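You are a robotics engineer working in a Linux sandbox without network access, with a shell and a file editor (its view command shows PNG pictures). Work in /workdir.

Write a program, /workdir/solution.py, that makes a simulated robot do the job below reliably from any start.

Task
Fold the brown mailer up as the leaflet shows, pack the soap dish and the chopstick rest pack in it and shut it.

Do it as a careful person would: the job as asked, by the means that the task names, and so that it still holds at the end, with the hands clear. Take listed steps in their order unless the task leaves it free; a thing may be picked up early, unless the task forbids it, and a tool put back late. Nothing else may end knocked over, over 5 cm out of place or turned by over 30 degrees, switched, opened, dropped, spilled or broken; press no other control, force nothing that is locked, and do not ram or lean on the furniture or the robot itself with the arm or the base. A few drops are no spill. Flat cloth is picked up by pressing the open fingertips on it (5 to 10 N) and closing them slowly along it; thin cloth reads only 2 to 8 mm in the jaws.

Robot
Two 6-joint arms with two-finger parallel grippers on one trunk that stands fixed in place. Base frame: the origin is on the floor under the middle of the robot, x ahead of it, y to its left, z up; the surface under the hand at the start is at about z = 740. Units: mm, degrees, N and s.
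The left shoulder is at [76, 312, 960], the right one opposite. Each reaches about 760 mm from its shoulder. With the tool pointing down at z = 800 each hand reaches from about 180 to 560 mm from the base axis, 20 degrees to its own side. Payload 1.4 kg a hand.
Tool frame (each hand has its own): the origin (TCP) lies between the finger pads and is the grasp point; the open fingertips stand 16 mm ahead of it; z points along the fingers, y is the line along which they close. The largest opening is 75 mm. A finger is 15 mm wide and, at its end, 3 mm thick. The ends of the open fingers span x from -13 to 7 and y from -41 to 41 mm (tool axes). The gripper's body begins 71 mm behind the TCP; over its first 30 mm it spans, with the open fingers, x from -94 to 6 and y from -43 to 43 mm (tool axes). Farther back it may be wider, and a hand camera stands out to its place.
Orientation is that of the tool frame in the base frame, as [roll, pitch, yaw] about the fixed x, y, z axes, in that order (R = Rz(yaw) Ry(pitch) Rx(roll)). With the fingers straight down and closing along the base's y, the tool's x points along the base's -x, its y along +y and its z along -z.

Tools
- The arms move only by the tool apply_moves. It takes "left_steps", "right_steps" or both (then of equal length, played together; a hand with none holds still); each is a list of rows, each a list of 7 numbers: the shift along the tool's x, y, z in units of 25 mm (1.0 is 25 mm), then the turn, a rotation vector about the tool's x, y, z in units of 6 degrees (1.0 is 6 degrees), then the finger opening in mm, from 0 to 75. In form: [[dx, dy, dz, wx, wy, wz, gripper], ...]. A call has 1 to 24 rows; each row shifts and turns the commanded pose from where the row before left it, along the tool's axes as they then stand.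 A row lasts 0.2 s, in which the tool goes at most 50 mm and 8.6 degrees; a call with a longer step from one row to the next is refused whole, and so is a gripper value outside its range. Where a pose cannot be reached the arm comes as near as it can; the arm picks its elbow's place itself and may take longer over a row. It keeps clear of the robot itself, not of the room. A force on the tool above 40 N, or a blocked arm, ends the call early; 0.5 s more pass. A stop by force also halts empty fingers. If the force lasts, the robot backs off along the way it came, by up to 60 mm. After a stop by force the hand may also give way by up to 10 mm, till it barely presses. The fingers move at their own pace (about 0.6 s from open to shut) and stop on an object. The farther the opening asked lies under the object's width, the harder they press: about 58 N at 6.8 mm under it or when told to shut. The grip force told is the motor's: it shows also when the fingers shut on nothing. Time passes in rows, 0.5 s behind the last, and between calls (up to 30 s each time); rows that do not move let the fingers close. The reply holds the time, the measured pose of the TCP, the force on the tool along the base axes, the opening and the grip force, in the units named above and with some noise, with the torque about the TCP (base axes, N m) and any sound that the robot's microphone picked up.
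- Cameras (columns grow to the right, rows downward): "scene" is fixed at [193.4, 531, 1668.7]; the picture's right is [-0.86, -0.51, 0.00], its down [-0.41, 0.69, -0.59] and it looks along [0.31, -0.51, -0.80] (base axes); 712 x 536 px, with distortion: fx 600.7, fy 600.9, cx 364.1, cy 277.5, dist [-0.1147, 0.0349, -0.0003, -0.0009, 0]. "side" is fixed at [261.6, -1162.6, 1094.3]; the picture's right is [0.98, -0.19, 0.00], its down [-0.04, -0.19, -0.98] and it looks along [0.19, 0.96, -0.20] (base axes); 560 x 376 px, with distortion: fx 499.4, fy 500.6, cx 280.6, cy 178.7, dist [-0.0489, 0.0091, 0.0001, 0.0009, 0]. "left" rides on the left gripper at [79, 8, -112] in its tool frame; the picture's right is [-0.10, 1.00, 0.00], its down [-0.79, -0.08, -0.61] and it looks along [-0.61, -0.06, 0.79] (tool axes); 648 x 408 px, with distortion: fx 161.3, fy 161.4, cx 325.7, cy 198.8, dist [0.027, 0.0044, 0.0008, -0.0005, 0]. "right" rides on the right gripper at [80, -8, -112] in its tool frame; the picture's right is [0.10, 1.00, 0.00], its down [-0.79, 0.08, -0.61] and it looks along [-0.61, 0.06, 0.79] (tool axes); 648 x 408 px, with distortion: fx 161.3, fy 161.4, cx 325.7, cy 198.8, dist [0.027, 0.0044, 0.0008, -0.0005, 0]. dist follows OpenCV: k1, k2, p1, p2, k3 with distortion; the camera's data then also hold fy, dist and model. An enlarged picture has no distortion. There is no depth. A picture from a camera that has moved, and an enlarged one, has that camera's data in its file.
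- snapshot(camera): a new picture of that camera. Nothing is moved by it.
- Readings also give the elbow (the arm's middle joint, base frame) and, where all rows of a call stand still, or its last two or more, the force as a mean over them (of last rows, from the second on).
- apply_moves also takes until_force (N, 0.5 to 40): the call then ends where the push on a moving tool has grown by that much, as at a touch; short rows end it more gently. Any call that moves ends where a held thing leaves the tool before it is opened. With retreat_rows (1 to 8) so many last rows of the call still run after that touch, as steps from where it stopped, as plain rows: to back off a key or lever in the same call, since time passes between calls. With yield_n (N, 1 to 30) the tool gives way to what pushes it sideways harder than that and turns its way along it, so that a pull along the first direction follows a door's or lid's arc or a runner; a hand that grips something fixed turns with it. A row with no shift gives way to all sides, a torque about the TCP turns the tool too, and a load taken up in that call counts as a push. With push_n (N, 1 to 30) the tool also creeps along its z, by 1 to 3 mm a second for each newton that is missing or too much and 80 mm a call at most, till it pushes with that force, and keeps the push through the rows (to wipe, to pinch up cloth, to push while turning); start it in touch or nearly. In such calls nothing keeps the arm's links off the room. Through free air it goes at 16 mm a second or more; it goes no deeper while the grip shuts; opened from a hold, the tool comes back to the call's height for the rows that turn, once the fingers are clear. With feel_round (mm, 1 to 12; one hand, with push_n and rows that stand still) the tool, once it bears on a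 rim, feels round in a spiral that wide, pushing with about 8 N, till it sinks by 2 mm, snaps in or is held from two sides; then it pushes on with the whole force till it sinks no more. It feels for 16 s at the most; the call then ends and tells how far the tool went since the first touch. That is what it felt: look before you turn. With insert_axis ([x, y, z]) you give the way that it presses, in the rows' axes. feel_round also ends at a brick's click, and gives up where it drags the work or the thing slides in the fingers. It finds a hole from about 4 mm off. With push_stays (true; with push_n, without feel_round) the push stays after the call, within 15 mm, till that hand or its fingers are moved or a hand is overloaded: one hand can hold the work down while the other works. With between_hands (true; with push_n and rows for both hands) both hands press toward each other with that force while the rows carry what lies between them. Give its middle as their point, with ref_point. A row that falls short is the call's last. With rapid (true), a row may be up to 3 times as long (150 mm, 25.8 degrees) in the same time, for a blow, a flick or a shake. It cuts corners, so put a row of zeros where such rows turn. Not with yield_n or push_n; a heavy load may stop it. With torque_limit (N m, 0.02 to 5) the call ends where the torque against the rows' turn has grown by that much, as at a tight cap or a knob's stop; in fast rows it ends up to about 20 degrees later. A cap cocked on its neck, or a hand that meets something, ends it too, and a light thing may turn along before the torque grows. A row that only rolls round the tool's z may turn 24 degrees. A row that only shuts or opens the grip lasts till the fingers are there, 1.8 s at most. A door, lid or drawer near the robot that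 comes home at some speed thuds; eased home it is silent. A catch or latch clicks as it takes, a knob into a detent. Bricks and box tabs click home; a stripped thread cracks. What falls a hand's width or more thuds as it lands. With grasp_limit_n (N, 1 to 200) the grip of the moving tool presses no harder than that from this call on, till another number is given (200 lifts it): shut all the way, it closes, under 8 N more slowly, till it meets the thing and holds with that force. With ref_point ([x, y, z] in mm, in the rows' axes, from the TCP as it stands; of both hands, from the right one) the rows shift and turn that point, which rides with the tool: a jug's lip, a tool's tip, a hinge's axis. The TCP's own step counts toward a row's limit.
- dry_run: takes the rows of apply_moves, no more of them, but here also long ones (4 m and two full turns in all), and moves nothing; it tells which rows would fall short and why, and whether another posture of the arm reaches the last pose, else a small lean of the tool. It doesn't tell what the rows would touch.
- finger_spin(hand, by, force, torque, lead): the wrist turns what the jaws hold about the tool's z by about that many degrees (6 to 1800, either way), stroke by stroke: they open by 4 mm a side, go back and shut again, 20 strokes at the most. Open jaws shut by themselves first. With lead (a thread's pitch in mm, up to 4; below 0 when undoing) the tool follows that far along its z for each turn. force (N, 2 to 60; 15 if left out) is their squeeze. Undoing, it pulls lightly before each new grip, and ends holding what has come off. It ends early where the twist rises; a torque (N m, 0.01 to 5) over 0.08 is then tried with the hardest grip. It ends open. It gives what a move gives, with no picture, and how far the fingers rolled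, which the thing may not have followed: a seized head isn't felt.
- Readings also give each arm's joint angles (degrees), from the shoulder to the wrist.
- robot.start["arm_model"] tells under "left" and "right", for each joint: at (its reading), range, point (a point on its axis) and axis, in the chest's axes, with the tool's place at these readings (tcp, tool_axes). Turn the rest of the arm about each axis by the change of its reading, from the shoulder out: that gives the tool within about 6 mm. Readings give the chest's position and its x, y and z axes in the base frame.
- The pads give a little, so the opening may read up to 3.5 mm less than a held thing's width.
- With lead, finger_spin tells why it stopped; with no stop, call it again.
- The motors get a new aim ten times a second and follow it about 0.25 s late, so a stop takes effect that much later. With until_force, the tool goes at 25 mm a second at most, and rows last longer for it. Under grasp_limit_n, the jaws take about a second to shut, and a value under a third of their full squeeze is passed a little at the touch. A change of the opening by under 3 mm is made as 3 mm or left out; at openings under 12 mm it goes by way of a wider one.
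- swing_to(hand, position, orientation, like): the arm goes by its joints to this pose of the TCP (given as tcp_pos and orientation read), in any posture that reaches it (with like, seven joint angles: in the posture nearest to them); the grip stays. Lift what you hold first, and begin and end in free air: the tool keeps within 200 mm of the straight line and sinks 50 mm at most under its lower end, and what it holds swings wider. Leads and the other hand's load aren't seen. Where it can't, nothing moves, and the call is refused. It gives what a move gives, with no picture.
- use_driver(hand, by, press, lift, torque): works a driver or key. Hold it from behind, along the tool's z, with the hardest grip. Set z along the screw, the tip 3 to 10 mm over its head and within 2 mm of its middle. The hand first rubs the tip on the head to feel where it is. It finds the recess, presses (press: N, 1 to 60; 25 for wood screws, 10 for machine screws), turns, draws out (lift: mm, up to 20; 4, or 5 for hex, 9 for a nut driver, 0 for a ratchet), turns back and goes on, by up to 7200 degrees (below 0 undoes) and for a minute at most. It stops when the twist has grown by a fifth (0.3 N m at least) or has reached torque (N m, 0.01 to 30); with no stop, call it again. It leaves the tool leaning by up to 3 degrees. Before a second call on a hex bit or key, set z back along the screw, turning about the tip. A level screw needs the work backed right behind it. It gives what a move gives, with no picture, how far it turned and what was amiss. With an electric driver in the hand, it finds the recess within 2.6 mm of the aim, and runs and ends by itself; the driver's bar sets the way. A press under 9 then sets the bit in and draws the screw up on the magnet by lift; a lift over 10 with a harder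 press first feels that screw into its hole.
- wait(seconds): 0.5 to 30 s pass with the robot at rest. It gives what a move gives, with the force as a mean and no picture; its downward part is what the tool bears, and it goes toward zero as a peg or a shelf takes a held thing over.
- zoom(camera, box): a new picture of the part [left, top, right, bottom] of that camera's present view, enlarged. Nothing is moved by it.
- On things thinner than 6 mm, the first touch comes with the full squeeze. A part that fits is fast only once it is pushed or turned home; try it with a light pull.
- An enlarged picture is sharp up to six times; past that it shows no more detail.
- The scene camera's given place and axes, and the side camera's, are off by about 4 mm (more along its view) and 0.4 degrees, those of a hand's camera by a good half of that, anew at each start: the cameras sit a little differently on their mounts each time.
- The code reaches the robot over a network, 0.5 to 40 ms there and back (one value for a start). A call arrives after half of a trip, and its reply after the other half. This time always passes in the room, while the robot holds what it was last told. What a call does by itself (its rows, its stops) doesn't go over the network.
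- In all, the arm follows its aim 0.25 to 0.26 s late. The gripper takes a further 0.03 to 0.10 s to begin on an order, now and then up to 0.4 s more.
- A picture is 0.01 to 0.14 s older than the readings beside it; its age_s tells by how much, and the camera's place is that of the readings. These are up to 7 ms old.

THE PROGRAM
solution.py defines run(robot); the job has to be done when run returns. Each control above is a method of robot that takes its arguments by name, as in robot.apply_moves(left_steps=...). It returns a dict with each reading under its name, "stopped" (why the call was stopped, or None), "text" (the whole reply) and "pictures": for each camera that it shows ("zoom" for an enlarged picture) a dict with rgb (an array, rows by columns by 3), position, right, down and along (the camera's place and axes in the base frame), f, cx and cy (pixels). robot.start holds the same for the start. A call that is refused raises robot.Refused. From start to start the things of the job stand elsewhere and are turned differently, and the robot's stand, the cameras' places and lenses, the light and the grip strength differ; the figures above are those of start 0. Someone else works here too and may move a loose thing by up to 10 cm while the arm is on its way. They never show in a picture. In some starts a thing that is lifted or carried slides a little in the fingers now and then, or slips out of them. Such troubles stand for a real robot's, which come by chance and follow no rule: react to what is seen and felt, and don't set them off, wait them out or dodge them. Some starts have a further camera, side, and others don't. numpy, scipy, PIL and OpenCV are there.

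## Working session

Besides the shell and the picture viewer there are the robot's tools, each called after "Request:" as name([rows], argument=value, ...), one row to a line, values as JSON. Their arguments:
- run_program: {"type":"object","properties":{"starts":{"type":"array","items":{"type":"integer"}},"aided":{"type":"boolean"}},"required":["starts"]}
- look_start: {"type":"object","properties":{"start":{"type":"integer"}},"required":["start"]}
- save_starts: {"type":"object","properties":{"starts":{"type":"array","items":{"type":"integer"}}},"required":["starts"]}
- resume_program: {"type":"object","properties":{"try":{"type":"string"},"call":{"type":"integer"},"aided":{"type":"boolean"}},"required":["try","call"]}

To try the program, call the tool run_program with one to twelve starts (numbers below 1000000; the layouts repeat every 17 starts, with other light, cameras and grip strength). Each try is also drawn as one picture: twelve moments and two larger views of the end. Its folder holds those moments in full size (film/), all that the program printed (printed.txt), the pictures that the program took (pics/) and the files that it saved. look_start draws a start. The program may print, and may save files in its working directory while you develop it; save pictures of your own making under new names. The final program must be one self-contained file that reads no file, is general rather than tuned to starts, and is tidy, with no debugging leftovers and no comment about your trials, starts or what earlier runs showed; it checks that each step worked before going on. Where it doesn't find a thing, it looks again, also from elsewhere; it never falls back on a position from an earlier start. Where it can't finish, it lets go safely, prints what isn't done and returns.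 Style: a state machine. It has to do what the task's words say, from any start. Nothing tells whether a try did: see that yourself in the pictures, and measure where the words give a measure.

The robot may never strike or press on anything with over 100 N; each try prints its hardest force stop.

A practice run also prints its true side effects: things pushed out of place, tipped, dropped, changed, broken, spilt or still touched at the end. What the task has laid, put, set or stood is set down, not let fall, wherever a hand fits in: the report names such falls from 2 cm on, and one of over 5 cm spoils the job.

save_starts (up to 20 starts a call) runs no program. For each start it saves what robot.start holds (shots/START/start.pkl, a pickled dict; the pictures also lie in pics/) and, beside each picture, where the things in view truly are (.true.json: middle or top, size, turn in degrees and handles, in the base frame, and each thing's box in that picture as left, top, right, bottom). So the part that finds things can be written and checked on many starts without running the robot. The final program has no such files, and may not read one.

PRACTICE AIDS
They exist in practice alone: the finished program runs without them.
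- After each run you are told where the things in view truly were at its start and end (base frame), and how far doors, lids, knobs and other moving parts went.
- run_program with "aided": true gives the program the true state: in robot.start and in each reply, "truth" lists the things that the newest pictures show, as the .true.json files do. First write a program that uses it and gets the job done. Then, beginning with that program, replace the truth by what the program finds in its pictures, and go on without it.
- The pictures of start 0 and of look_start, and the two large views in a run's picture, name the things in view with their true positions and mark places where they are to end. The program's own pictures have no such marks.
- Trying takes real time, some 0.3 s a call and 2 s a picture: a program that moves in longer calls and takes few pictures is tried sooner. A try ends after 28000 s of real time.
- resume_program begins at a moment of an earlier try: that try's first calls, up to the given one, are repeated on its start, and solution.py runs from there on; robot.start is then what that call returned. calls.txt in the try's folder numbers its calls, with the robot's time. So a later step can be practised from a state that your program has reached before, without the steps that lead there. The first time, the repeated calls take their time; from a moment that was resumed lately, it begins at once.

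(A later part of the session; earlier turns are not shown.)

```bash
cd /workdir && cat src/job.py
```

```text
LID_STATES = [dict(lid=88, tuck=91), dict(lid=70, tuck=100), dict(lid=40, tuck=58)]    # shut, ajar, sprung open


class Job(Worker):
    """The states of the job. Each does a step, checks it and names the state that follows."""

    locked = ""       # the tags of the side walls that are home
    packed = False

    def survey(self):
        """Find the blank and the table's margins, and calibrate the arms and cameras on the blank."""
        self.park(*self.arms)
        views = [self.rig.view(camera) for camera in ("scene", *HANDS)]
        blank = find_blank(views)
        for view in views:
            learn_card(view, blank)
        blank = fit_mailer(views, blank, FLAT, {}, (24, 18, 14, 10, 7, 5, 4, 3, 3))
        middle, sightings = apply(blank.pose @ CENTRE, np.zeros(3)), []
        for dx, dy, z, lean, roll, sway in ((0, 170, 110, 0, 0, 0), (-60, 110, 50, 25, -45, 10), (0, 140, 60, 15, 60, 0),
                                            (30, 150, 40, 20, 10, 40), (-40, 130, 60, 10, 100, 0), (0, 260, 100, 10, 20, 0)):
            centre = vec(np.clip(middle[0], 350, 440) + dx, np.clip(middle[1], -50, 50), TABLE + z)
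            self.rig.move({arm: [Aim(frame(attitude(arm.side * 25, lean, arm.side * roll, arm.side * sway),
                                           centre - arm.side * dy * Y), 0)] for arm in self.arms}, FULL)
            sightings += [(self.rig.view(arm.hand), arm.q) for arm in self.arms]
        sightings += [(self.rig.view(name, np.vstack(blank.hulls())), None) for name in self.rig.fixed]
        good = []
        for view, q in sightings:
            learn_card(view, blank)
            if fit_mailer([view], blank, [1e-3] * 6, {}, (24, 24, 18, 14, 10, 10, 7, 5, 4, 3, 3)).quality > 0.65:
                good.append((view, q))
        names = [view.name for view, _ in good]
        if min(names.count(hand) for hand in HANDS) < 4 or "scene" not in names:
            raise Trouble("the blank is not to be seen well")
        self.mailer = Mailer(self.rig.calibrate(good, blank.pose))
        self.edge, self.far = find_margins(self.rig.view("scene"), self.mailer)
        return "clear_table"

    def clear_table(self):
        """Put the items aside, out of the blank's way."""
        def ways(arm, item):
            spot = (max(self.edge + 80, 380), math.copysign(465, item[1, 3]), TABLE)
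            across = rot(Z, arm.bearing(item[:3, 3])[0]) @ Y
            for yaw, way, lean in itertools.product(range(0, 360, 30), (0, 180), range(-15, 41, 5)):
                R = rot(across, -lean) @ attitude(yaw_of(item) + way)
                take = frame(R, item[:3, 3] + Z * (4 + 30 * abs(R[2, 1])))
                put = frame(rot(Z, yaw), spot) @ inv(item) @ take
                if abs(wrap(yaw - yaw_of(item))) < 120:
                    yield abs(lean) + 120 * abs(R[2, 1]) + abs(sin(yaw)), [take, shifted(take, 25 * Z), shifted(put, 25 * Z), put]

        for name in ITEMS:
            place = self.locate(name)[:3, 3]
            if abs(place[1]) < 430 or place[0] > 480:
                self.transfer(name, ways)
                return "clear_table"
        return "place_blank"

    def place_blank(self):
        """Drag the blank until it lies crosswise, with its lid to one side."""
        side = 1 if abs(self.mailer.yaw) > 90 else -1
        self.lid_arm, self.front_arm = (self.right, self.left)[::side]
        goal = frame(rot(Z, 90 + 90 * side), (np.clip(self.far - 285, 365, 400), 40 * side, TABLE))
        miss = inv(goal) @ self.mailer.pose
        if np.linalg.norm(miss[:2, 3]) < 18 and abs(yaw_of(miss)) < 6:
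            return "lift_edges"
        self.slide(goal)
        return "place_blank"

    def lift_edges(self):
        """Bend the tuck flap and the front wall up far enough for a finger to get under them."""
        if self.mailer.angles["tuck"] < 22:
            self.park(self.front_arm)
            self.lever(self.lid_arm, "tuck", 54.2, 0, 50)
        elif self.mailer.angles["front"] < 11:
            self.park(self.lid_arm)
            self.lever(self.front_arm, "front", 60, -30 * np.sign(self.mailer.pose[0, 0]), 48)
        else:
            return "raise_walls"
        return "lift_edges"

    def raise_walls(self):
        """Press the front wall flat, hold the blank down by it and press the back wall flat too, so that both stay upright."""
        def lift(crease, lean, way):
            def aim(angle, radius, moment):
                R = crease.hand(np.interp(angle, (90, 145), (-58, -35)), lean, way)
                return Aim(frame(R, crease.at(angle, radius, 3 * (angle > 60))), 0, moment / radius * crease.ray(angle + 90), pace=15)

            tuck = self.mailer.angles["tuck"]
            under = 176 + max(54 * cos(tuck) - (54 * sin(tuck) - 8.5) / 1.28, 10)
            first = aim(1.3, under + 25, 0)
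            return [Aim(shifted(first.pose, 30 * Z), 0), first, aim(1.3, under, 0), aim(8, under - 8, 100),
                    *(aim(a, min(under - 14, 196), 250) for a in range(16, 61, 11)),
                    *(aim(a, r, 280) for a, r in ((66, 170), (70, 130), (75, 90), (82, 60))),
                    *(aim(a, 46, np.interp(a, (90, 135, 160), (250, 380, 1000))) for a in range(90, 171, 8))]

        def plan():
            return {back: self.pin(back, "back", 48, -along, -40, 22),
                    front: self.scoop(front, "front", along, self.mailer.point("front", along, -117.5), 138, 420)}

        def lean_on(arm, angle, force, tilt):
            crease = creases[arm]
            return Aim(frame(rot(crease.axis, tilt) @ axes[arm], crease.at(angle, 46, 4) + 2.5 * crease.out), 0,
                       -force * (Z + 0.18 * crease.out), pace=8)

        front, back, along = self.front_arm, self.lid_arm, -33 * np.sign(self.mailer.pose[0, 0])
        paths = self.approach(plan)
        creases = {front: Crease(self.mailer, "front", along), back: Crease(self.mailer, "back", -along)}
        lifting = self.easiest(back, lift, creases[back])
        axes = {front: paths[front][-6].pose[:3, :3], back: lifting[-1].pose[:3, :3]}
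        self.rig.move({back: paths[back], front: paths[front][:2]})
        self.rig.settle(front)
        self.rig.move({front: [*paths[front][2:-5], lean_on(front, 140, 11, -20), *[lean_on(front, 156, 17, -20)] * 3]})
        self.rig.move({front: [Aim(front.tip, force=-16 * Z)]})
        self.rig.move({back: paths[back][1::-1]})
        self.rig.move({back: back.route(lifting[0].pose, 0, 60) + lifting[1:2]})
        self.rig.settle(back)
        self.rig.move({back: lifting[2:]})
        self.rig.robot.wait(seconds=10)
        self.rig.move({back: [lean_on(back, 160, 19, -20)]})
        self.rig.move({front: [lean_on(front, 160, 14, 10)] * 10})
        self.rig.move({front: [lean_on(front, 160, 14, -20)]})
        for arm in (back, front):
            away = frame(rot(creases[arm].axis, -20) @ axes[arm], creases[arm].at(30, 110))
            self.rig.move({arm: [*(lean_on(arm, a, (a - 90) / 8, -20) for a in (150, 130, 110, 90)), Aim(away, pace=15)]})
        ears = [name for name in CREASES if "ear" in name]
        self.look(dict(front=90, back=90, lid=-25, **dict.fromkeys(ears, -25)),
                  front=10, back=10, lid=10, tuck=8, **dict.fromkeys(ears, 12))
        return "turn_box"

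    def turn_box(self):
        """Turn the mailer's front to the robot, so that each hand has one side of it."""
        self.carry(frame(rot(Z, -90), (415, 0, TABLE)))
        return "lift_side" if len(self.locked) < 2 else "fold_wings" if self.packed else "pack"

    @property
    def side(self):
        """The side of the mailer that is folded next: its tag, the hand on that side and the other hand."""
        return ("L", self.left, self.right) if self.locked else ("R", self.right, self.left)

    def side_edge(self, tag):
        return self.mailer.point("inner" + tag, 223.3 if tag == "R" else -223.3, 0)

    def pin_beside(self, holder, tag, force=11):
        return self.pin(holder, "outer" + tag, 128, -4, 22, force, (20,))

    def lift_side(self):
        """Lever the edge of the side wall off the table."""
        tag, arm, other = self.side
        if self.side_edge(tag)[2] > TABLE + 9 or self.mailer.angles["outer" + tag] > 25:
            return "fold_ears"
        self.park(other)
        self.lever(arm, "inner" + tag, 65, -2, 42, (26,))
        return "lift_side"

    def fold_ears(self):
        """Push each ear in until it nearly touches its wall, so that it stays square."""
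        def sweep(side, _, way):
            def aim(angle, load):
                R = side.hand(np.interp(angle, (70, 150), (-46, -60)),
                              np.interp(angle, (30, 110), (2, 8) if wall == "front" else (12, 30)), way)
                point = ear.at(max(angle, 0), 41, np.interp(angle, (0, 60), (14, 5))) + 53 * (ear.ray(min(angle, 0)) - ear.out)
                return Aim(frame(R, point), 0, 2 * load * ear.ray(angle + 90), pace=12)

            ear, rest = Crease(self.mailer, name, 76 if wall == "back" else -76), self.mailer.angles[name]
            first, last = Aim(shifted(aim(rest, 0).pose, -18 * ear.ray(max(rest, 0) + 90))), aim(65, 0)
            return [Aim(shifted(first.pose, 45 * side.out + 25 * Z), 0), first, *(aim(a, 1) for a in np.linspace(rest + 10, 165, 12)),
                    *[aim(165, 1)] * 20, aim(130, 0.5), aim(95, 0), last, Aim(shifted(last.pose, 60 * side.out + 25 * Z))]

        tag, pusher, holder = self.side
        for wall in ("back", "front"):
            name = f"{wall}_ear{tag}"
            if self.mailer.angles[name] < 80 and self.mailer.angles["outer" + tag] < 25:
                self.hold_and_push(holder, pusher, lambda: (
                    self.pin_beside(holder, tag), self.easiest(pusher, sweep, Crease(self.mailer, "outer" + tag), (0,))))
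                self.look({name: 93, wall: 83}, **{name: 20, wall: 5})
                return "fold_ears"
        return "square_walls"

    def square_walls(self):
        """Push the front and back walls upright again, so that their ears lie low enough for the side walls."""
        def push(side, lean, way):
            crease = Crease(self.mailer, wall, 83 if tag == "R" else -83)
            first, last = (frame(side.hand(-63, lean, way), crease.at(a, 33, 7)) for a in (self.mailer.angles[wall] - 28, 94))
            clear = Aim(shifted(first, 65 * side.out + 20 * Z), 0)
            return [clear, Aim(first), *[Aim(last, force=-4 * crease.out, pace=8)] * 6, Aim(first), clear]

        tag, pusher, holder = self.side
        for wall in ("front", "back") * 2:
            if self.mailer.angles[wall] < 86.5 and self.mailer.angles["outer" + tag] < 25:
                self.hold_and_push(holder, pusher, lambda: (
                    self.pin_beside(holder, tag, 20), self.easiest(pusher, push, Crease(self.mailer, "outer" + tag), (12,))))
                self.look({wall: 89}, **{wall: 4})
        return "raise_side"

    def look_at_side(self, *outcomes):
        """Look at the side wall; each outcome tells the angles that its foot and its knee may have."""
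        tag = self.side[0]
        self.look(*({"outer" + tag: outer, "inner" + tag: knee / 2} for outer, knee in outcomes), front=4, back=4,
                  **{"outer" + tag: 7, "inner" + tag: 7, "front_ear" + tag: 5, "back_ear" + tag: 5})

    def raise_side(self):
        """Fold the side wall up against the ears, and bend its knee."""
        tag, pusher, holder = self.side
        outer, knee = self.mailer.angles["outer" + tag], self.mailer.knee(tag)
        if outer < 25:
            self.hold_and_push(holder, pusher, lambda: (
                self.pin_beside(holder, tag), self.scoop(pusher, "outer" + tag, -4, self.side_edge(tag), 100, 400, (15,))))
            self.look_at_side((42, knee), (outer, knee))
        elif knee < 45 and outer < 75:
            self.hold_and_push(holder, pusher, lambda: (self.pin_beside(holder, tag), self.roll(pusher, tag, False)))
            self.look_at_side((48, 62), (outer, knee))
        else:
            return "roll_side"
        return "raise_side"

    def roll(self, arm, tag, home):
        """A path on which one finger bends a side wall's knee; to roll it home, the jaws then go down over the wall."""
        def path(crease, lean, way):
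            def aim(outer, knee, radius, force, behind=0.0):
                angle = outer + knee
                point = (crease.at(outer, 60) + 6.7 * crease.ray(outer + min(0.65 * knee, 90)) + radius * crease.ray(angle)
                         - (behind + np.interp(angle, (150, 190), (4.5, 1.5))) * crease.ray(angle + 90))
                R = crease.hand(np.interp(angle, (100, 190), (-25, 0) if home else (-55, -25)), lean, way)
                return Aim(pad_at(R, point, 38 * home, crease.out), 38 * home, -force * Z - min(force, 1) * crease.out, pace=7)

            outer, knee = self.mailer.angles["outer" + tag], min(self.mailer.knee(tag), 110)
            radius = 8 if home else 20
            first = aim(outer, knee, radius, 0, 18)
            aims = [Aim(shifted(first.pose, 30 * crease.out), first.grip), first,
                    *(aim(a, knee, radius, 1) for a in np.linspace(outer, 90, 6))]
            if home:
                return [*aims, *[aim(90, 110, 8, 16)] * 5, aim(90, 140, 14, 10), aim(90, 148, 30, 5),
                        *[aim(90, 152, 59, 2)] * 3]
            return [*aims, *(aim(92, k, 20, k / 20) for k in np.linspace(knee, 115, 24)), aim(90, 85, 20, 2),
                    aim(65, 70, 20, 0), aim(40, 55, 20, 0, 20)]

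        return self.easiest(arm, path, Crease(self.mailer, "outer" + tag, -4), (22,))

    def roll_side(self):
        """Roll the inner wall over the ears, squeeze its foot past the slots and ease it back until the tabs click in."""
        def squeeze():
            wide = pusher.aim
            shut = shifted(wide.pose, (wide.grip - 12) / 2 * Crease(self.mailer, "outer" + tag).out)
            for ease in (0.4, 0.7, 0.2, 0.4):
                self.rig.move({pusher: [Aim(shut, 0)] * 6})
                if pusher.width < 10:
                    self.rig.move({pusher: [Aim(shut, pusher.width + ease, -3 * Z)] * 10})
                if "click" in self.rig.heard:
                    break
                self.rig.move({pusher: [Aim(shut, pusher.width + 4)] * 2})
            self.rig.move({pusher: [*[Aim(shut, 26)] * 4, Aim(shifted(shut, -85 * shut[:3, 2]), pace=15)]})

        tag, pusher, holder = self.side
        self.hold_and_push(holder, pusher, lambda: (self.pin_beside(holder, tag), self.roll(pusher, tag, True)), squeeze)
        return "seat_side" if self.side_stands() else "raise_side"

    def side_stands(self):
        """Look whether the rolled side wall stays up; once its tabs have clicked, its creases count as fast."""
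        tag = self.side[0]
        if "click" in self.rig.heard:
            self.fast.update({name + tag: 90.0 for name in ("outer", "top", "inner", "front_ear", "back_ear")})
        self.look_at_side((90, 180), (50, 102))
        return self.mailer.angles["outer" + tag] > 75

    def press_side(self, arm, tag, force, tilt):
        """A path on which closed fingers press on top of a double side wall."""
        def path(crease, lean, way):
            top = frame(crease.hand(tilt, lean, way), crease.at(90, 64, -5.5))
            return [Aim(shifted(top, -25 * top[:3, 2]), 0), Aim(shifted(top, 6 * Z)), *[Aim(top, force=-force * Z, pace=4)] * 6]

        return self.easiest(arm, path, Crease(self.mailer, "outer" + tag, -4), (10,))

    def seat_side(self):
        """Press the double wall down until its tabs are home."""
        tag, arm, other = self.side
        self.park(other)
        aims = self.approach(lambda: {arm: self.press_side(arm, tag, 25, 0)})[arm]
        self.rig.move({arm: aims[:2]})
        self.rig.settle(arm)
        self.rig.move({arm: 2 * aims[2:] + [Aim(aims[-1].pose), aims[0]]})
        if not self.side_stands() or "outer" + tag not in self.fast:
            return "raise_side"
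        self.locked, self.rig.heard = self.locked + tag, ""
        return "lift_side" if len(self.locked) < 2 else "pack"

    def pack(self):
        """Set the items down side by side in the mailer, clear of where the wings and the tuck flap go."""
        def ways(arm, item):
            slot = self.mailer.pose @ frame(rot(Z, 90), (middle, 0, CARD))
            hold = frame(attitude(0, 24), (-4, 0, 5))
            for way in (0, 180):
                take, put = item @ frame(rot(Z, way)) @ hold, slot @ hold
                near = blend(take, put, max(0.0, 1 - 150 / np.linalg.norm((put - take)[:3, 3])))
                low = [] if np.allclose(near, take) else [shifted(take, 25 * Z), shifted(near, 25 * Z)]
                yield abs(yaw_of(take @ inv(put))) / 10, [take, *low, shifted(near, 85 * Z), shifted(put, 85 * Z), shifted(put, 6 * slot[:3, 0])]

        def packed(place, size):
            u, v, _ = apply(place, BLOCK * size).T
            return np.abs(u).max() < 78 and abs(u.mean()) > 20 and -47 < v.min() and v.max() < 65

        places = {name: inv(self.mailer.pose) @ self.locate(name) for name in ITEMS}
        for name, other in itertools.permutations(sorted(ITEMS, key=lambda name: np.linalg.norm(places[name][:2, 3]))):
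            if not packed(places[name], ITEMS[name][0]):
                own, beside = places[name][0, 3], places[other][0, 3]
                inside = panel_at(places[other][:2, 3]) == 0
                middle = -math.copysign(np.clip(66 - abs(beside), 33, 44), beside) if inside else math.copysign(33, own)
                arm = self.transfer(name, ways)
                self.hover(arm, apply(self.mailer.pose, (88 * arm.side, -15, 120)))
                self.look()
                return "pack"
        self.packed = True
        return "fold_wings"

    def at_tuck(self, arm, lid, tuck, press=0.0, bend=0.0, close=0.0):
        """An aim that holds the tuck flap at these angles, pressing along the lid and with these moments on flap and lid."""
        fold, tilt = Crease(self.mailer.copy(lid=lid), "tuck", 15 * arm.side), np.clip(lid + tuck, 20, 82)
        R = Crease(self.mailer, "back").hand(tilt, 24, -arm.side)
        force = (close - bend) / LID * fold.up - press * fold.out
        return Aim(frame(R, fold.at(tuck, 37)), 0, force, bend * fold.axis - np.cross(37 * fold.ray(tuck), force), 8)

    def pinch_tuck(self, arm, press):
        """A path on which the jaws take the tuck flap from above; its first two aims, reversed, let go again."""
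        lid, tuck = self.mailer.angles["lid"], self.mailer.angles["tuck"]
        hold, bent = self.at_tuck(arm, lid, tuck).pose, max(tuck, 16 - lid)
        return [Aim(shifted(hold, 36 * Crease(self.mailer, "tuck").ray(tuck)), 36), Aim(hold, 36, pace=10),
                *[self.at_tuck(arm, lid, bent)] * 5, self.at_tuck(arm, lid, bent, press, min(8 * (bent - tuck), 190))]

    def fold_wings(self):
        """Push each wing in until it nearly touches the lid, so that it stays square."""
        def sweep():
            def aim(angle, load):
                R = side.hand(-56, np.interp(angle, (30, 130), (4, 28)), -pusher.side)
                return Aim(frame(R, wing.at(angle, 38, np.interp(angle, (0, 60), (12, 5)))), 0, 3 * load * wing.ray(angle + 90), pace=12)

            side, wing, rest = Crease(self.mailer, "outer" + tag), Crease(self.mailer, name, 176), self.mailer.angles[name]
            first, last = aim(rest - 20, 0), aim(60, 0)
            return [Aim(shifted(first.pose, 45 * side.out + 25 * Z), 0), first, *(aim(a, 1) for a in np.linspace(rest + 10, 160, 12)),
                    *[aim(160, 1)] * 12, aim(130, 0.5), aim(95, 0), last, Aim(shifted(last.pose, 50 * side.out + 25 * Z))]

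        for tag, pusher, holder in (("R", self.right, self.left), ("L", self.left, self.right)):
            name = "wing" + tag
            if self.mailer.angles[name] < 84:
                self.park(*self.arms)
                self.hold_and_push(holder, pusher, lambda: (self.pinch_tuck(holder, 7), sweep()))
                self.look({name: 90}, **{name: 20}, lid=5, tuck=5)
                return "fold_wings"
        return "fold_tuck"

    def fold_tuck(self):
        """Bend the tuck flap over, and lead the lid past the upright."""
        def plan():
            lid, tuck = self.mailer.angles["lid"], self.mailer.angles["tuck"]
            leading = [self.at_tuck(arm, a, 82 - a, 2, 3.7 * (30 - a), min(8 * (a + 22), 190)) for a in range(-15, 31, 15)]
            free = self.at_tuck(arm, 5, 52)
            return {arm: [*self.pinch_tuck(arm, 4),
                          *(self.at_tuck(arm, *angles, 4, 190) for angles in np.linspace((lid, max(tuck + 15, 25 - lid)), (-24, 106), 10)),
                          *[self.at_tuck(arm, -24, 106, 4, 190)] * 5, *leading, free, *[Aim(free.pose, 36)] * 3,
                          Aim(shifted(free.pose, -45 * free.pose[:3, 2]), pace=15)]}

        if self.mailer.angles["tuck"] > 42 and self.mailer.angles["lid"] > -5:
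            return "shut_lid"
        arm = self.right
        self.park(self.left)
        self.rig.move(self.approach(plan))
        self.look(dict(lid=5, tuck=50), lid=10, tuck=10)
        return "fold_tuck"

    def astride_fold(self, lid, tuck, rest, gap=0.0, slack=0.0):
        """An aim with one fingertip on the tuck flap and one on the lid; gap and slack take them off these faces."""
        back, hinge, fold = Crease(self.mailer, "back"), Crease(self.mailer, "lid"), Crease(self.mailer.copy(lid=lid), "tuck")
        near, far = fold.at(tuck, 33, 3 + gap), hinge.at(lid, LID - 35, 3)
        on_tuck = np.clip(4 * (tuck - rest["tuck"]), 0, 185) / 33 * (gap == 0)
        lacking = min(7 * (lid - rest["lid"]), 180) - on_tuck * (33 + LID * cos(tuck))
        closing = fold.ray(tuck) / (LID * sin(tuck)) if slack else hinge.ray(lid + 90) / (LID - 35)
        R = back.hand(max(atan2((far - near)[2], (far - near) @ back.out), 20 - 0.3 * lid), 18, -1)
        width = min(np.linalg.norm(far - near) + slack, 75)
        return Aim(pad_at(R, near, width, back.out), width, on_tuck * fold.ray(tuck + 90) + lacking * closing, pace=6)

    def shut_lid(self):
        """Draw the lid down by its tuck flap, squeeze the flap in between the jaws, and lead it down behind the front wall."""
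        def plan():
            rest.update(self.mailer.angles)
            lid, tuck = rest["lid"], rest["tuck"]
            drawn = [*np.linspace((lid, tuck), (lid + 20, tuck + 22), 4), *np.linspace((lid + 24, tuck + 22), (68, tuck + 25), 4)]
            return {holder: self.press_side(holder, "L", 19, -32),
                    pusher: [*(self.astride_fold(lid, tuck, rest, gap, 14) for gap in (26, 8)),
                             *(self.astride_fold(a, t, rest, 0, 14) for a, t in drawn)]}

        holder, pusher, rest = self.left, self.right, {}
        if self.mailer.angles["lid"] > 66:
            return "press_lid"
        paths = self.approach(plan, 150)
        self.rig.move({arm: path[:2] for arm, path in paths.items()})
        self.rig.settle(*self.arms)
        self.rig.move({arm: path[2:] for arm, path in paths.items()})
        rest["lid"], tuck, lack = 32, rest["tuck"] + 30, 0
        for _ in range(3):
            angles = np.linspace(tuck, np.clip(tuck + lack, 128, 150), 8)
            self.rig.move({pusher: [self.astride_fold(46, angle, rest, 0, 14) for angle in angles]})
            self.look(dict(lid=52, tuck=110), dict(lid=60, tuck=85), dict(lid=40, tuck=58), lid=5, tuck=7)
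            tuck, lack = angles[-1], 114 - self.mailer.angles["tuck"]
            if not 7 < lack < 35:
                break
        if lack <= 7:
            down = [self.astride_fold(a, t, rest) for a, t in np.linspace((46, tuck), (75, (tuck + 112) / 2), 6)]
            home = [self.astride_fold(a, t, rest, 1) for a, t in ((77, 90), (80, 45), (84, 10), (90, -8))]
            self.rig.move({pusher: [down[0], *down, *home, *[Aim(home[-1].pose, force=-7 * Z)] * 3]})
        free = shifted(pusher.aim.pose, 5 * Z)
        self.rig.move({pusher: [Aim(free), *[Aim(free, 75)] * 2, Aim(shifted(free, 125 * Z - 45 * self.mailer.pose[:3, 1]), pace=15)]})
        self.rig.move({holder: paths[holder][1::-1]})
        self.look(*LID_STATES, lid=6, tuck=5)
        return "fold_tuck"

    def press_lid(self):
        """Press the lid home if it still stands proud."""
        def press(crease, lean, way):
            hinge = Crease(self.mailer, "lid")
            above, home = (frame(crease.hand(0, lean, way), hinge.at(a, 90, 3)) for a in (self.mailer.angles["lid"] - 20, 91))
            return [Aim(above, 0), *[Aim(home, force=-8 * Z, pace=6)] * 8, Aim(above)]

        self.park(*self.arms)
        self.look(*LID_STATES, lid=6, tuck=5)
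        if self.mailer.angles["lid"] > 88:
            return None
        if self.mailer.angles["lid"] > 66:
            self.rig.move(self.approach(lambda: {self.right: self.easiest(self.right, press, Crease(self.mailer, "outerR"), (15,))}))
        return "fold_tuck"

    def recover(self):
        """Let go, find the mailer anew, and take the job up where it stands."""
        self.let_go()
        if self.mailer is None:
            return "survey"
        for _ in self.lookouts():
            with contextlib.suppress(Trouble):
                self.look({}, *LID_STATES * self.packed, **dict.fromkeys(FOLDS, 15))
                break
        else:
            raise Trouble("the mailer is not to be seen")
        if self.mailer.angles["back"] < 45:
            return "clear_table"
        return "fold_tuck" if self.packed and self.mailer.angles["lid"] > 12 else "turn_box"


def run(robot):
    job, state, visits = Job(robot), "survey", collections.Counter()
    while state and visits[state] < (8 if state == "recover" else 20):
        visits[state] += 1
        try:
            state = getattr(job, state)()
        except (Trouble, robot.Refused) as trouble:
            print(f"{state}: {trouble}")
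            state = "recover"
    if state is None:
        print("The mailer is folded, packed and shut.")
        return
    with contextlib.suppress(Trouble, robot.Refused):
        job.let_go()
    steps = ("folding the mailer", "packing the items", "shutting the lid")
    print("Not done: " + ", ".join(steps[(len(job.locked) == 2) + job.packed:]))
```

```bash
cd /workdir && cat src/rig.py src/model.py
```

```text
TIP = frame(None, (0, 0, 16))
DOWN = np.diag([-1.0, 1.0, -1.0])
GIVE = np.degrees(1 / vec(80, 80, 80, 20, 20, 20))    # degrees that each joint yields to one N m
DRAG = vec(0.15, 0.45, 0.5, 0.3, 0.15, 0.25)          # degrees that each joint trails by friction
MIDDLE = vec(30, 40, 100, 50, 90, 0)                  # the joints' readings in the middle of the work
PLATE = (160, 845)                                    # the front and the top of the robot's base plate

# Balls round the hand's camera, the wrist and the fingers' roots, from the fingertips.
BULGES = vec((86, 0, -136, 18), (-44, 0, -182, 45), (-90, 58, -82, 8), (-90, -58, -82, 8))


class Trouble(Exception):
    """A step did not work."""


class Aim:
    """A pose for the fingertips, with the opening and the force and torque (N mm) that they are to exert there."""

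    def __init__(self, pose, grip=None, force=(0, 0, 0), torque=(0, 0, 0), pace=30.0):
        self.pose, self.grip, self.pace = pose, grip, pace
        self.force, self.torque = np.array(force, float), np.array(torque, float)


def attitude(heading, lean=0.0, roll=0.0, sway=0.0):
    """Tool axes: fingers down, rolled about themselves, tips leaning ahead (and swayed left), then headed."""
    return rot(Z, heading) @ rot(X, sway) @ rot(Y, -lean) @ rot(Z, roll) @ DOWN


def pad_at(R, point, width, facing):
    """The fingertips' pose that puts the end of one pad, the one that faces this way, at the point."""
    return frame(R, point + np.sign(R[:, 1] @ facing) * R[:, 1] * width / 2)


def rod(a, b, radius):
    along = unit(b - a)
    across = unit(np.cross(along, X if abs(along[0]) < 0.8 else Y))
    return np.array([end + rot(along, turn) @ across * radius for end in (a, b) for turn in range(0, 360, 45)])


def clearance(pose, width, points):
    """Roughly how far the nearest of these points lies outside a hand."""
    x, y, z = apply(inv(pose), points).T
    depths, half = (0, 16, 58, 78, 112, 113), width / 2
    body = np.max([z, -260 - z, x - 7, -x - np.interp(-z, depths, (6, 13, 46, 94, 94, 77)),
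                   np.abs(y) - np.interp(-z, depths, (half + 3, half + 7, half + 21, max(half + 27, 45), 45, 33))], 0)
    camera = np.linalg.norm([x - x.clip(0, 86), y, z + 136], axis=0) - 20
    return np.minimum(body, camera).min(initial=99)


class Arm:
    """One arm: its readings, its calibration, and the rows that take its fingertips along a path."""

    def __init__(self, start, hand):
        self.hand = hand
        self.kin = Kinematics(start, hand)
        self.side = self.kin.side
        self.bias, self.gain, self.mount, self.footing = np.zeros((4, 6))
        self.stand, self.foot, self.limits = np.eye(4), apply(self.kin.chest, self.kin.base), self.kin.range
        self.obstacles = np.zeros((0, 3))
        self.read(start)
        self.rest()
        self.camera = inv(self.reading) @ View(start["pictures"][hand]).pose

    def read(self, reply):
        R = Rotation.from_euler("xyz", reply[self.hand + "_orientation"], degrees=True).as_matrix()
        self.reading = self.stand @ frame(R, reply[self.hand + "_tcp_pos"])
        self.q = self.kin.solve(self.reading)[0]
        self.force = np.array(reply[self.hand + "_ft_force"], float)
        self.width = float(np.clip(reply[self.hand + "_grip_width"], 0, 75))

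    def rest(self):
        """Take the measured pose as the commanded one, as the robot does after a stop."""
        self.command, self.q_aim, self.trim = self.reading.copy(), self.q.copy(), np.zeros(6)
        self.aim = Aim(self.tip, self.width)

    def correct(self, shift=(0, 0, 0)):
        """Take the arm to stand where the calibration found it, and further off by this shift."""
        stand = shifted(twist(self.foot, self.footing), shift)
        change, self.stand, self.kin.range = stand @ inv(self.stand), stand, self.limits + self.bias[:, None]
        self.kin.chest, self.reading, self.command, self.aim.pose = change @ [self.kin.chest, self.reading, self.command, self.aim.pose]

    def error(self, q):
        """How far the joints truly are from their readings."""
        return self.bias + self.gain * (q - MIDDLE) / 100

    def eye(self, q):
        """The true pose of the hand's camera at these readings."""
        return self.kin.chain(q + self.error(q))[0] @ twist(self.camera[:3, 3], self.mount) @ self.camera

    @property
    def tool(self):
        return self.kin.chain(self.q + self.error(self.q))[0]

    @property
    def tip(self):
        return self.tool @ TIP

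    def room(self, poses):
        """Degrees left to the nearest joint limit, or to the robot's base plate, in the worst of these fingertip poses."""
        poses = np.array(poses)
        x, _, z, _ = np.moveaxis(poses @ np.c_[BULGES[:, :3], np.ones(len(BULGES))].T, 1, 0)
        gaps = np.hypot(np.maximum(x - PLATE[0], 0), np.maximum(z - PLATE[1], 0)) - BULGES[:, 3]
        return float(min(self.kin.solve(poses @ inv(TIP))[1].min(), (gaps.min() - 15) / 3))

    def bearing(self, point):
        """Heading and distance of a point from the arm's base."""
        x, y, _ = point - apply(self.kin.chest, self.kin.base)
        return atan2(y, x), math.hypot(x, y)

    def hulls(self):
        """Convex bodies that enclose the arm."""
        tool, points, axes = self.kin.chain(self.q + self.error(self.q))
        links = [rod(points[1], points[2], 50), rod(points[2], points[3], 62), rod(points[3], points[5], 45),
                 rod(points[4] + 55 * axes[4], points[4] - 55 * axes[4], 38)]
        return [apply(tool, hull) for hull in hand_hulls(self.width)] + links

    def row(self, aim):
        """The row that leads to this aim, allowing for the joints' friction and softness."""
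        q = self.kin.solve(aim.pose @ inv(TIP))[0]
        q = q - self.error(q)
        step = q - self.q_aim
        self.trim += (DRAG * np.sign(step) - self.trim) * (1 - np.exp(-np.abs(step) / 0.3))
        _, points, axes = self.kin.chain(q)
        torque = np.einsum("ni,ni->n", np.cross(aim.pose[:3, 3] - points, aim.force) + aim.torque, axes) / 1000
        command = self.kin.chain(q + self.trim + GIVE * torque)[0]
        change = inv(self.command) @ command
        excess = max(np.linalg.norm(change[:3, 3]) / 49, np.linalg.norm(rotvec(change[:3, :3])) / 8.5, 1.0)
        command = blend(self.command, command, 1 / excess)
        change = inv(self.command) @ command
        self.command, self.q_aim, self.aim = command, q, aim
        return [float(x) for x in (*change[:3, 3] / 25, *rotvec(change[:3, :3]) / 6, np.clip(aim.grip, 0, 75))]

    def spread(self, aims):
        """Fill in the aims so that each is one row from the last."""
        out, last = [], self.aim
        for aim in aims:
            grip = last.grip if aim.grip is None else aim.grip
            push = np.linalg.norm(aim.force - last.force)
            turn = np.linalg.norm(rotvec(last.pose[:3, :3].T @ aim.pose[:3, :3]))
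            count = max(1, math.ceil(max(np.linalg.norm(aim.pose[:3, 3] - last.pose[:3, 3]) / aim.pace,
                                         (turn + push) / 6.0, push / 3.0) - 1e-6))
            out += [Aim(blend(last.pose, aim.pose, s), grip, last.force + s * (aim.force - last.force),
                        last.torque + s * (aim.torque - last.torque)) for s in np.arange(1, count + 1) / count]
            last = out[-1]
        return out

    def route(self, goal, grip=None, height=0.0):
        """Aims that lead to the goal over the obstacles, at no less than this height, turning the way that the joints allow."""
        best, width = (-np.inf, None), max(self.aim.grip, grip or 0)
        for level in TABLE + height + np.arange(0, 181, 30):
            ends = [shifted(T, max(0.0, level - T[2, 3]) * Z) for T in (self.aim.pose, goal)]
            a, b = self.kin.solve(np.array(ends) @ inv(TIP))[0]
            count = math.ceil(max(np.abs(b - a).max() / 11, np.linalg.norm(ends[1][:3, 3] - ends[0][:3, 3]) / 40, 1))
            poses = []
            for s in np.arange(1, count) / count:
                swung = self.kin.chain(a + s * (b - a))[0] @ TIP
                straight = frame(swung[:3, :3], blend(*ends, s)[:3, 3])
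                poses.append(straight if self.room([straight]) > 3 else swung)
            poses = [ends[0], *poses, ends[1]]
            room = self.room(poses[int(level <= self.aim.pose[2, 3]):])
            score = min(*(clearance(T, width, self.obstacles) for T in poses), 12) + 100 * min(room, 1)
            best = max(best, (score, poses), key=lambda option: option[0])
            if score == 112:
                break
        return [Aim(best[1][0]), *(Aim(T, grip, pace=40) for T in best[1][1:]), Aim(goal, grip)]


class Rig:
    """The robot with both arms and its cameras."""

    def __init__(self, robot):
        self.robot = robot
        self.arms = {hand: Arm(robot.start, hand) for hand in HANDS}
        self.fixed = {name: View(picture) for name, picture in robot.start["pictures"].items() if name not in HANDS}
        self.calibrated = False
        self.heard = ""

    def send(self, rows, squeeze):
        """Play rows. If the call ends early because the jaws lose touch with what they held, tells in which row."""
        options = {"grasp_limit_n": squeeze} if squeeze else {}
        reply = self.robot.apply_moves(**{hand + "_steps": steps for hand, steps in rows.items()}, **options)
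        for arm in self.arms.values():
            arm.read(reply)
            if "now the measured one" in reply["text"]:
                arm.rest()
        self.heard += reply["text"]
        let_go = re.search(r"row (\d+).*left the tool", reply["stopped"] or "")
        if let_go:
            return int(let_go[1])
        if reply["stopped"] or "out of reach" in reply["text"]:
            raise Trouble(reply["stopped"] or "a pose was out of reach")
        return None

    def move(self, paths, squeeze=None):
        """Play a list of aims for each of the given arms, together; squeeze limits the grip force from now on."""
        paths = {arm: arm.spread(aims) for arm, aims in paths.items()}
        for arm, path in paths.items():
            if arm.room([aim.pose for aim in path]) < min(0.0, arm.room([arm.aim.pose]) - 1):
                raise Trouble(f"the {arm.hand} hand cannot reach {np.round(path[-1].pose[:3, 3])}")
        standing = {arm: [arm.aim] for arm in self.arms.values()}
        done, count = 0, max(map(len, paths.values()))
        while done < count:
            rows = range(done, min(done + 24, count))
            cut = self.send({arm.hand: [arm.row(path[min(i, len(path) - 1)]) for i in rows] for arm, path in paths.items()}, squeeze)
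            done += cut or len(rows)
            if cut:
                paths, count = {**standing, **paths}, max(count, done + 1)

    def settle(self, *arms):
        """In free air, nudge the joints until the readings are at the aim."""
        for _ in range(3):
            rows = {}
            for arm in arms:
                miss, aim = np.linalg.norm(arm.tip[:3, 3] - arm.aim.pose[:3, 3]), arm.aim
                if miss > 14:
                    arm.rest()
                elif miss > 1.2:
                    arm.trim += 0.6 * np.clip(arm.q_aim - arm.q, -1, 1)
                if miss > 1.2:
                    rows[arm.hand] = [arm.row(aim)]
            if not rows:
                break
            self.send(rows, None)

    def view(self, camera, around=None):
        """A new picture, enlarged around some points if given, with its pose corrected and the arms marked in it."""
        if around is None:
            view = View(self.robot.snapshot(camera=camera)["pictures"][camera])
        else:
            whole = self.fixed[camera]
            px = whole.project(around)
            half = whole.size * np.clip((np.ptp(px, axis=0) / whole.size).max() / 2 + 0.03, 0.12, 0.5)
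            middle = np.clip((px.min(0) + px.max(0)) / 2, half, whole.size - half)
            box = [int(x) for x in (*(middle - half), *(middle + half))]
            view = View(self.robot.zoom(camera=camera, box=box)["pictures"]["zoom"])
        view.name = camera
        if camera in HANDS:
            arm = self.arms[camera]
            view.given, view.pivot = arm.eye(arm.q), arm.tip[:3, 3]
            mm, degrees = (1.2, 0.35) if self.calibrated else (8, 4)
            loaded = 1 + np.linalg.norm(arm.aim.force) / 6
            view.doubt = np.diag(np.repeat([mm * loaded, degrees * loaded], 3) ** 2)
        else:
            view.given = twist(view.pivot, self.fixed[camera].offset) @ view.pose
            if self.calibrated:
                view.doubt = np.diag(np.repeat([0.4, 0.02], 3) ** 2)
        view.pose = view.given.copy()
        for arm in self.arms.values():
            stalk = [rod(apply(arm.tool, (0, 0, -124)), apply(arm.tool, (105, 0, -124)), 18)]
            cover(view, arm.hulls()[:-4] if arm.hand == camera else arm.hulls() + stalk, 3)
        return view

    def calibrate(self, sightings, pose):
        """Find the joints' and cameras' errors from views of the flat blank, each fitted to the given pose.

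        A sighting is a fitted view with the joint readings at its time. Returns the blank's corrected pose.
        """
        def take(x):
            parts = iter(x.reshape(-1, 6))
            for arm in self.arms.values():
                arm.bias, arm.gain, arm.mount, arm.footing = itertools.islice(parts, 4)
                arm.correct()
            for whole in self.fixed.values():
                whole.offset = next(parts)
            return twist(pose[:3, 3], next(parts))

        def misfit(x):
            shift, out = take(x), [x / prior]
            for view, q in sightings:
                if view.name in HANDS:
                    camera, centre, scale = self.arms[view.name].eye(q), view.pivot, (0.5, 0.15)
                else:
                    camera, centre, scale = twist(view.pivot, self.fixed[view.name].offset) @ view.given, pose[:3, 3], (0.3, 0.2)
                gap = shift @ view.pose @ inv(camera)
                out.append(np.r_[apply(gap, centre) - centre, rotvec(gap[:3, :3])] / np.repeat(scale, 3))
            return np.concatenate(out)

        arm_prior = [2.5] * 6 + [0.5] * 6 + [2, 2, 2, 0.25, 0.25, 0.25] + [15, 4, 4, 0.3, 0.3, 0.01]
        prior = np.array(arm_prior * 2 + [4, 4, 4, 0.4, 0.4, 0.4] * len(self.fixed) + [30, 30, 1, 0.01, 0.01, 10])
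        x = np.zeros(len(prior))
        J = np.array([misfit(d) for d in np.eye(len(x)) * 0.01]).T * 100 - 100 * misfit(x)[:, None]
        for _ in range(5):
            x = x - np.linalg.lstsq(J, misfit(x), rcond=None)[0]
        self.calibrated = np.sqrt(np.mean(misfit(x)[len(x):] ** 2)) < 2.5
        shift = take(x * self.calibrated)
        for arm in self.arms.values():
            arm.aim = Aim(arm.kin.chain(arm.q_aim + arm.error(arm.q_aim))[0] @ TIP, arm.aim.grip)
        if not self.calibrated:
            raise Trouble("the views of the blank do not agree")
        return shift @ pose


# The mailer, in its own frame: x along its length, y toward the lid, z up from the table.
CARD = 2.8
LID = 111.7


def mirrored(points):
    return [(-u, v) for u, v in reversed(points)]


def make_panels():
    """name -> (parent, a point on the crease, the crease's axis, outline on the flat blank)."""
    def both(half):
        return half + mirrored(half)

    notch = [(10.4 * math.sin(a), -117.5 + 10.4 * math.cos(a)) for a in np.radians([15, 52, 90])]
    panels = {
        "floor": (None, (0, 0), X, both([(98.3, -57.5), (98.3, 57.5)])),
        "front": ("floor", (0, -57.5), -X, both(notch + [(95.2, -117.5), (95.2, -57.5)])),
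        "back": ("floor", (0, 57.5), X, both([(95.2, 57.5), (95.2, 117.6)])),
        "lid": ("back", (0, 117.6), X, both([(87.4, 117.6), (87.4, 229.6)])),
        "tuck": ("lid", (0, 229.3), X, both([(82.7, 229.6), (82.7, 261.5), (81.0, 270.0), (76.2, 277.1),
                                             (69.1, 281.8), (60.7, 283.5)])),
    }
    ear = [(95.2, 61.1), (144.6, 61.1), (148.6, 65.0), (148.6, 99.8), (123.9, 113.8), (95.2, 116.0)]
    tab = [(223.3, 19.6), (226.3, 21.6), (226.3, 39.0), (223.3, 41.0)]
    sides = {
        "front_ear": ("front", 95.0, [(u, -v) for u, v in reversed(ear)]),
        "back_ear": ("back", 95.0, ear),
        "outer": ("floor", 98.3, [(98.3, -57.5), (103.5, -59.0), (158.6, -59.0),
                                  (158.6, 59.0), (103.5, 59.0), (98.3, 57.5)]),
        "top": ("outer", 158.3, [(158.6, -55.2), (165.0, -55.0), (165.0, 55.0), (158.6, 55.2)]),
        "inner": ("top", 165.0, [(165.0, -55.0), (223.3, -51.8)] + [(u, -v) for u, v in reversed(tab)] + tab
                  + [(223.3, 51.8), (165.0, 55.0)]),
        "wing": ("lid", 87.0, [(87.4, 120.9), (95.7, 122.3), (104.3, 126.3), (113.0, 133.0), (120.7, 141.6),
                               (129.0, 153.3), (138.3, 167.3), (138.3, 205.2), (87.4, 223.0)]),
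    }
    for sign, tag in ((1, "R"), (-1, "L")):
        for name, (parent, u, outline) in sides.items():
            panels[name + tag] = (parent + tag if parent in sides else parent, (sign * u, 0), -sign * Y,
                                  outline if sign > 0 else mirrored(outline))
    return panels


PANELS = make_panels()
CREASES = [name for name in PANELS if name != "floor"]
FOLDS = [name for name in CREASES if not name.startswith("top")]
SLOTS = [[(a * 89.6, b * 18.3), (a * 89.6, b * 42.3), (a * 94.2, b * 42.3), (a * 94.2, b * 18.3)][::a * b]
         for a in (1, -1) for b in (1, -1)]


def panel_frames(angles):
    """For each panel, the motion that takes it from the flat blank to its folded place."""
    frames = {"floor": np.eye(4)}
    for name in CREASES:
        parent, point, axis, _ = PANELS[name]
        frames[name] = frames[parent] @ about(vec(*point, CARD / 2), axis, angles.get(name, 0.0))
    return frames


GREEN = vec(103, 121, 101)    # the table's colour


def chroma(rgb):
    log = np.log(rgb.astype(np.float32) + 6)
    return np.stack([log[..., 0] - log[..., 1], log[..., 1] - log[..., 2]], -1)


def balanced(rgb):
    """The picture without its colour cast and at the usual brightness, as judged by the table."""
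    coarse = cv2.blur(rgb, (4, 4))[::4, ::4]
    tint = chroma(coarse)
    table = coarse[(tint[..., 0] < -0.04) & (tint[..., 1] > 0.04) & (coarse.mean(-1) > 30)]
    return np.clip(rgb * GREEN / np.median(table, 0), 0, 255).astype(np.uint8) if len(table) > 200 else rgb


class View:
    """A picture with its camera."""

    def __init__(self, picture):
        self.rgb = balanced(np.ascontiguousarray(picture["rgb"], np.uint8))
        axes = np.array([picture["right"], picture["down"], picture["along"]], float).T
        self.pose = frame(Rotation.from_matrix(axes).as_matrix(), picture["position"])
        self.f = vec(picture["f"], picture.get("fy", picture["f"]))
        self.c = vec(picture["cx"], picture["cy"])
        self.dist = np.array(picture.get("dist", np.zeros(5)), float)
        self.size = vec(self.rgb.shape[1], self.rgb.shape[0])
        self.covered = np.zeros(self.rgb.shape[:2], bool)
        self.given, self.pivot, self.offset = self.pose.copy(), self.pose[:3, 3].copy(), np.zeros(6)
        self.doubt = np.diag(vec(4, 4, 4, 0.4, 0.4, 0.4) ** 2)

    def distort(self, n):
        k1, k2, p1, p2, k3 = self.dist
        x, y = n[..., 0], n[..., 1]
        r = x * x + y * y
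        g = 1 + r * (k1 + r * (k2 + r * k3))
        return np.stack([x * g + 2 * p1 * x * y + p2 * (r + 2 * x * x),
                         y * g + p1 * (r + 2 * y * y) + 2 * p2 * x * y], -1)

    def pixels(self, local):
        """Pixels of points given in the camera's own frame."""
        return self.distort(local[..., :2] / np.maximum(local[..., 2:], 1.0)) * self.f + self.c

    def project(self, points):
        return self.pixels(apply(inv(self.pose), points))

    def rays(self, px):
        d = (np.asarray(px, float) - self.c) / self.f
        n = d.copy()
        for _ in range(25):
            n = n + 0.6 * (d - self.distort(n))
        return np.concatenate([n, np.ones_like(n[..., :1])], -1) @ self.pose[:3, :3].T

    def on_plane(self, px, z):
        r = self.rays(px)
        return self.pose[:3, 3] + r * ((z - self.pose[2, 3]) / r[..., 2:])
```

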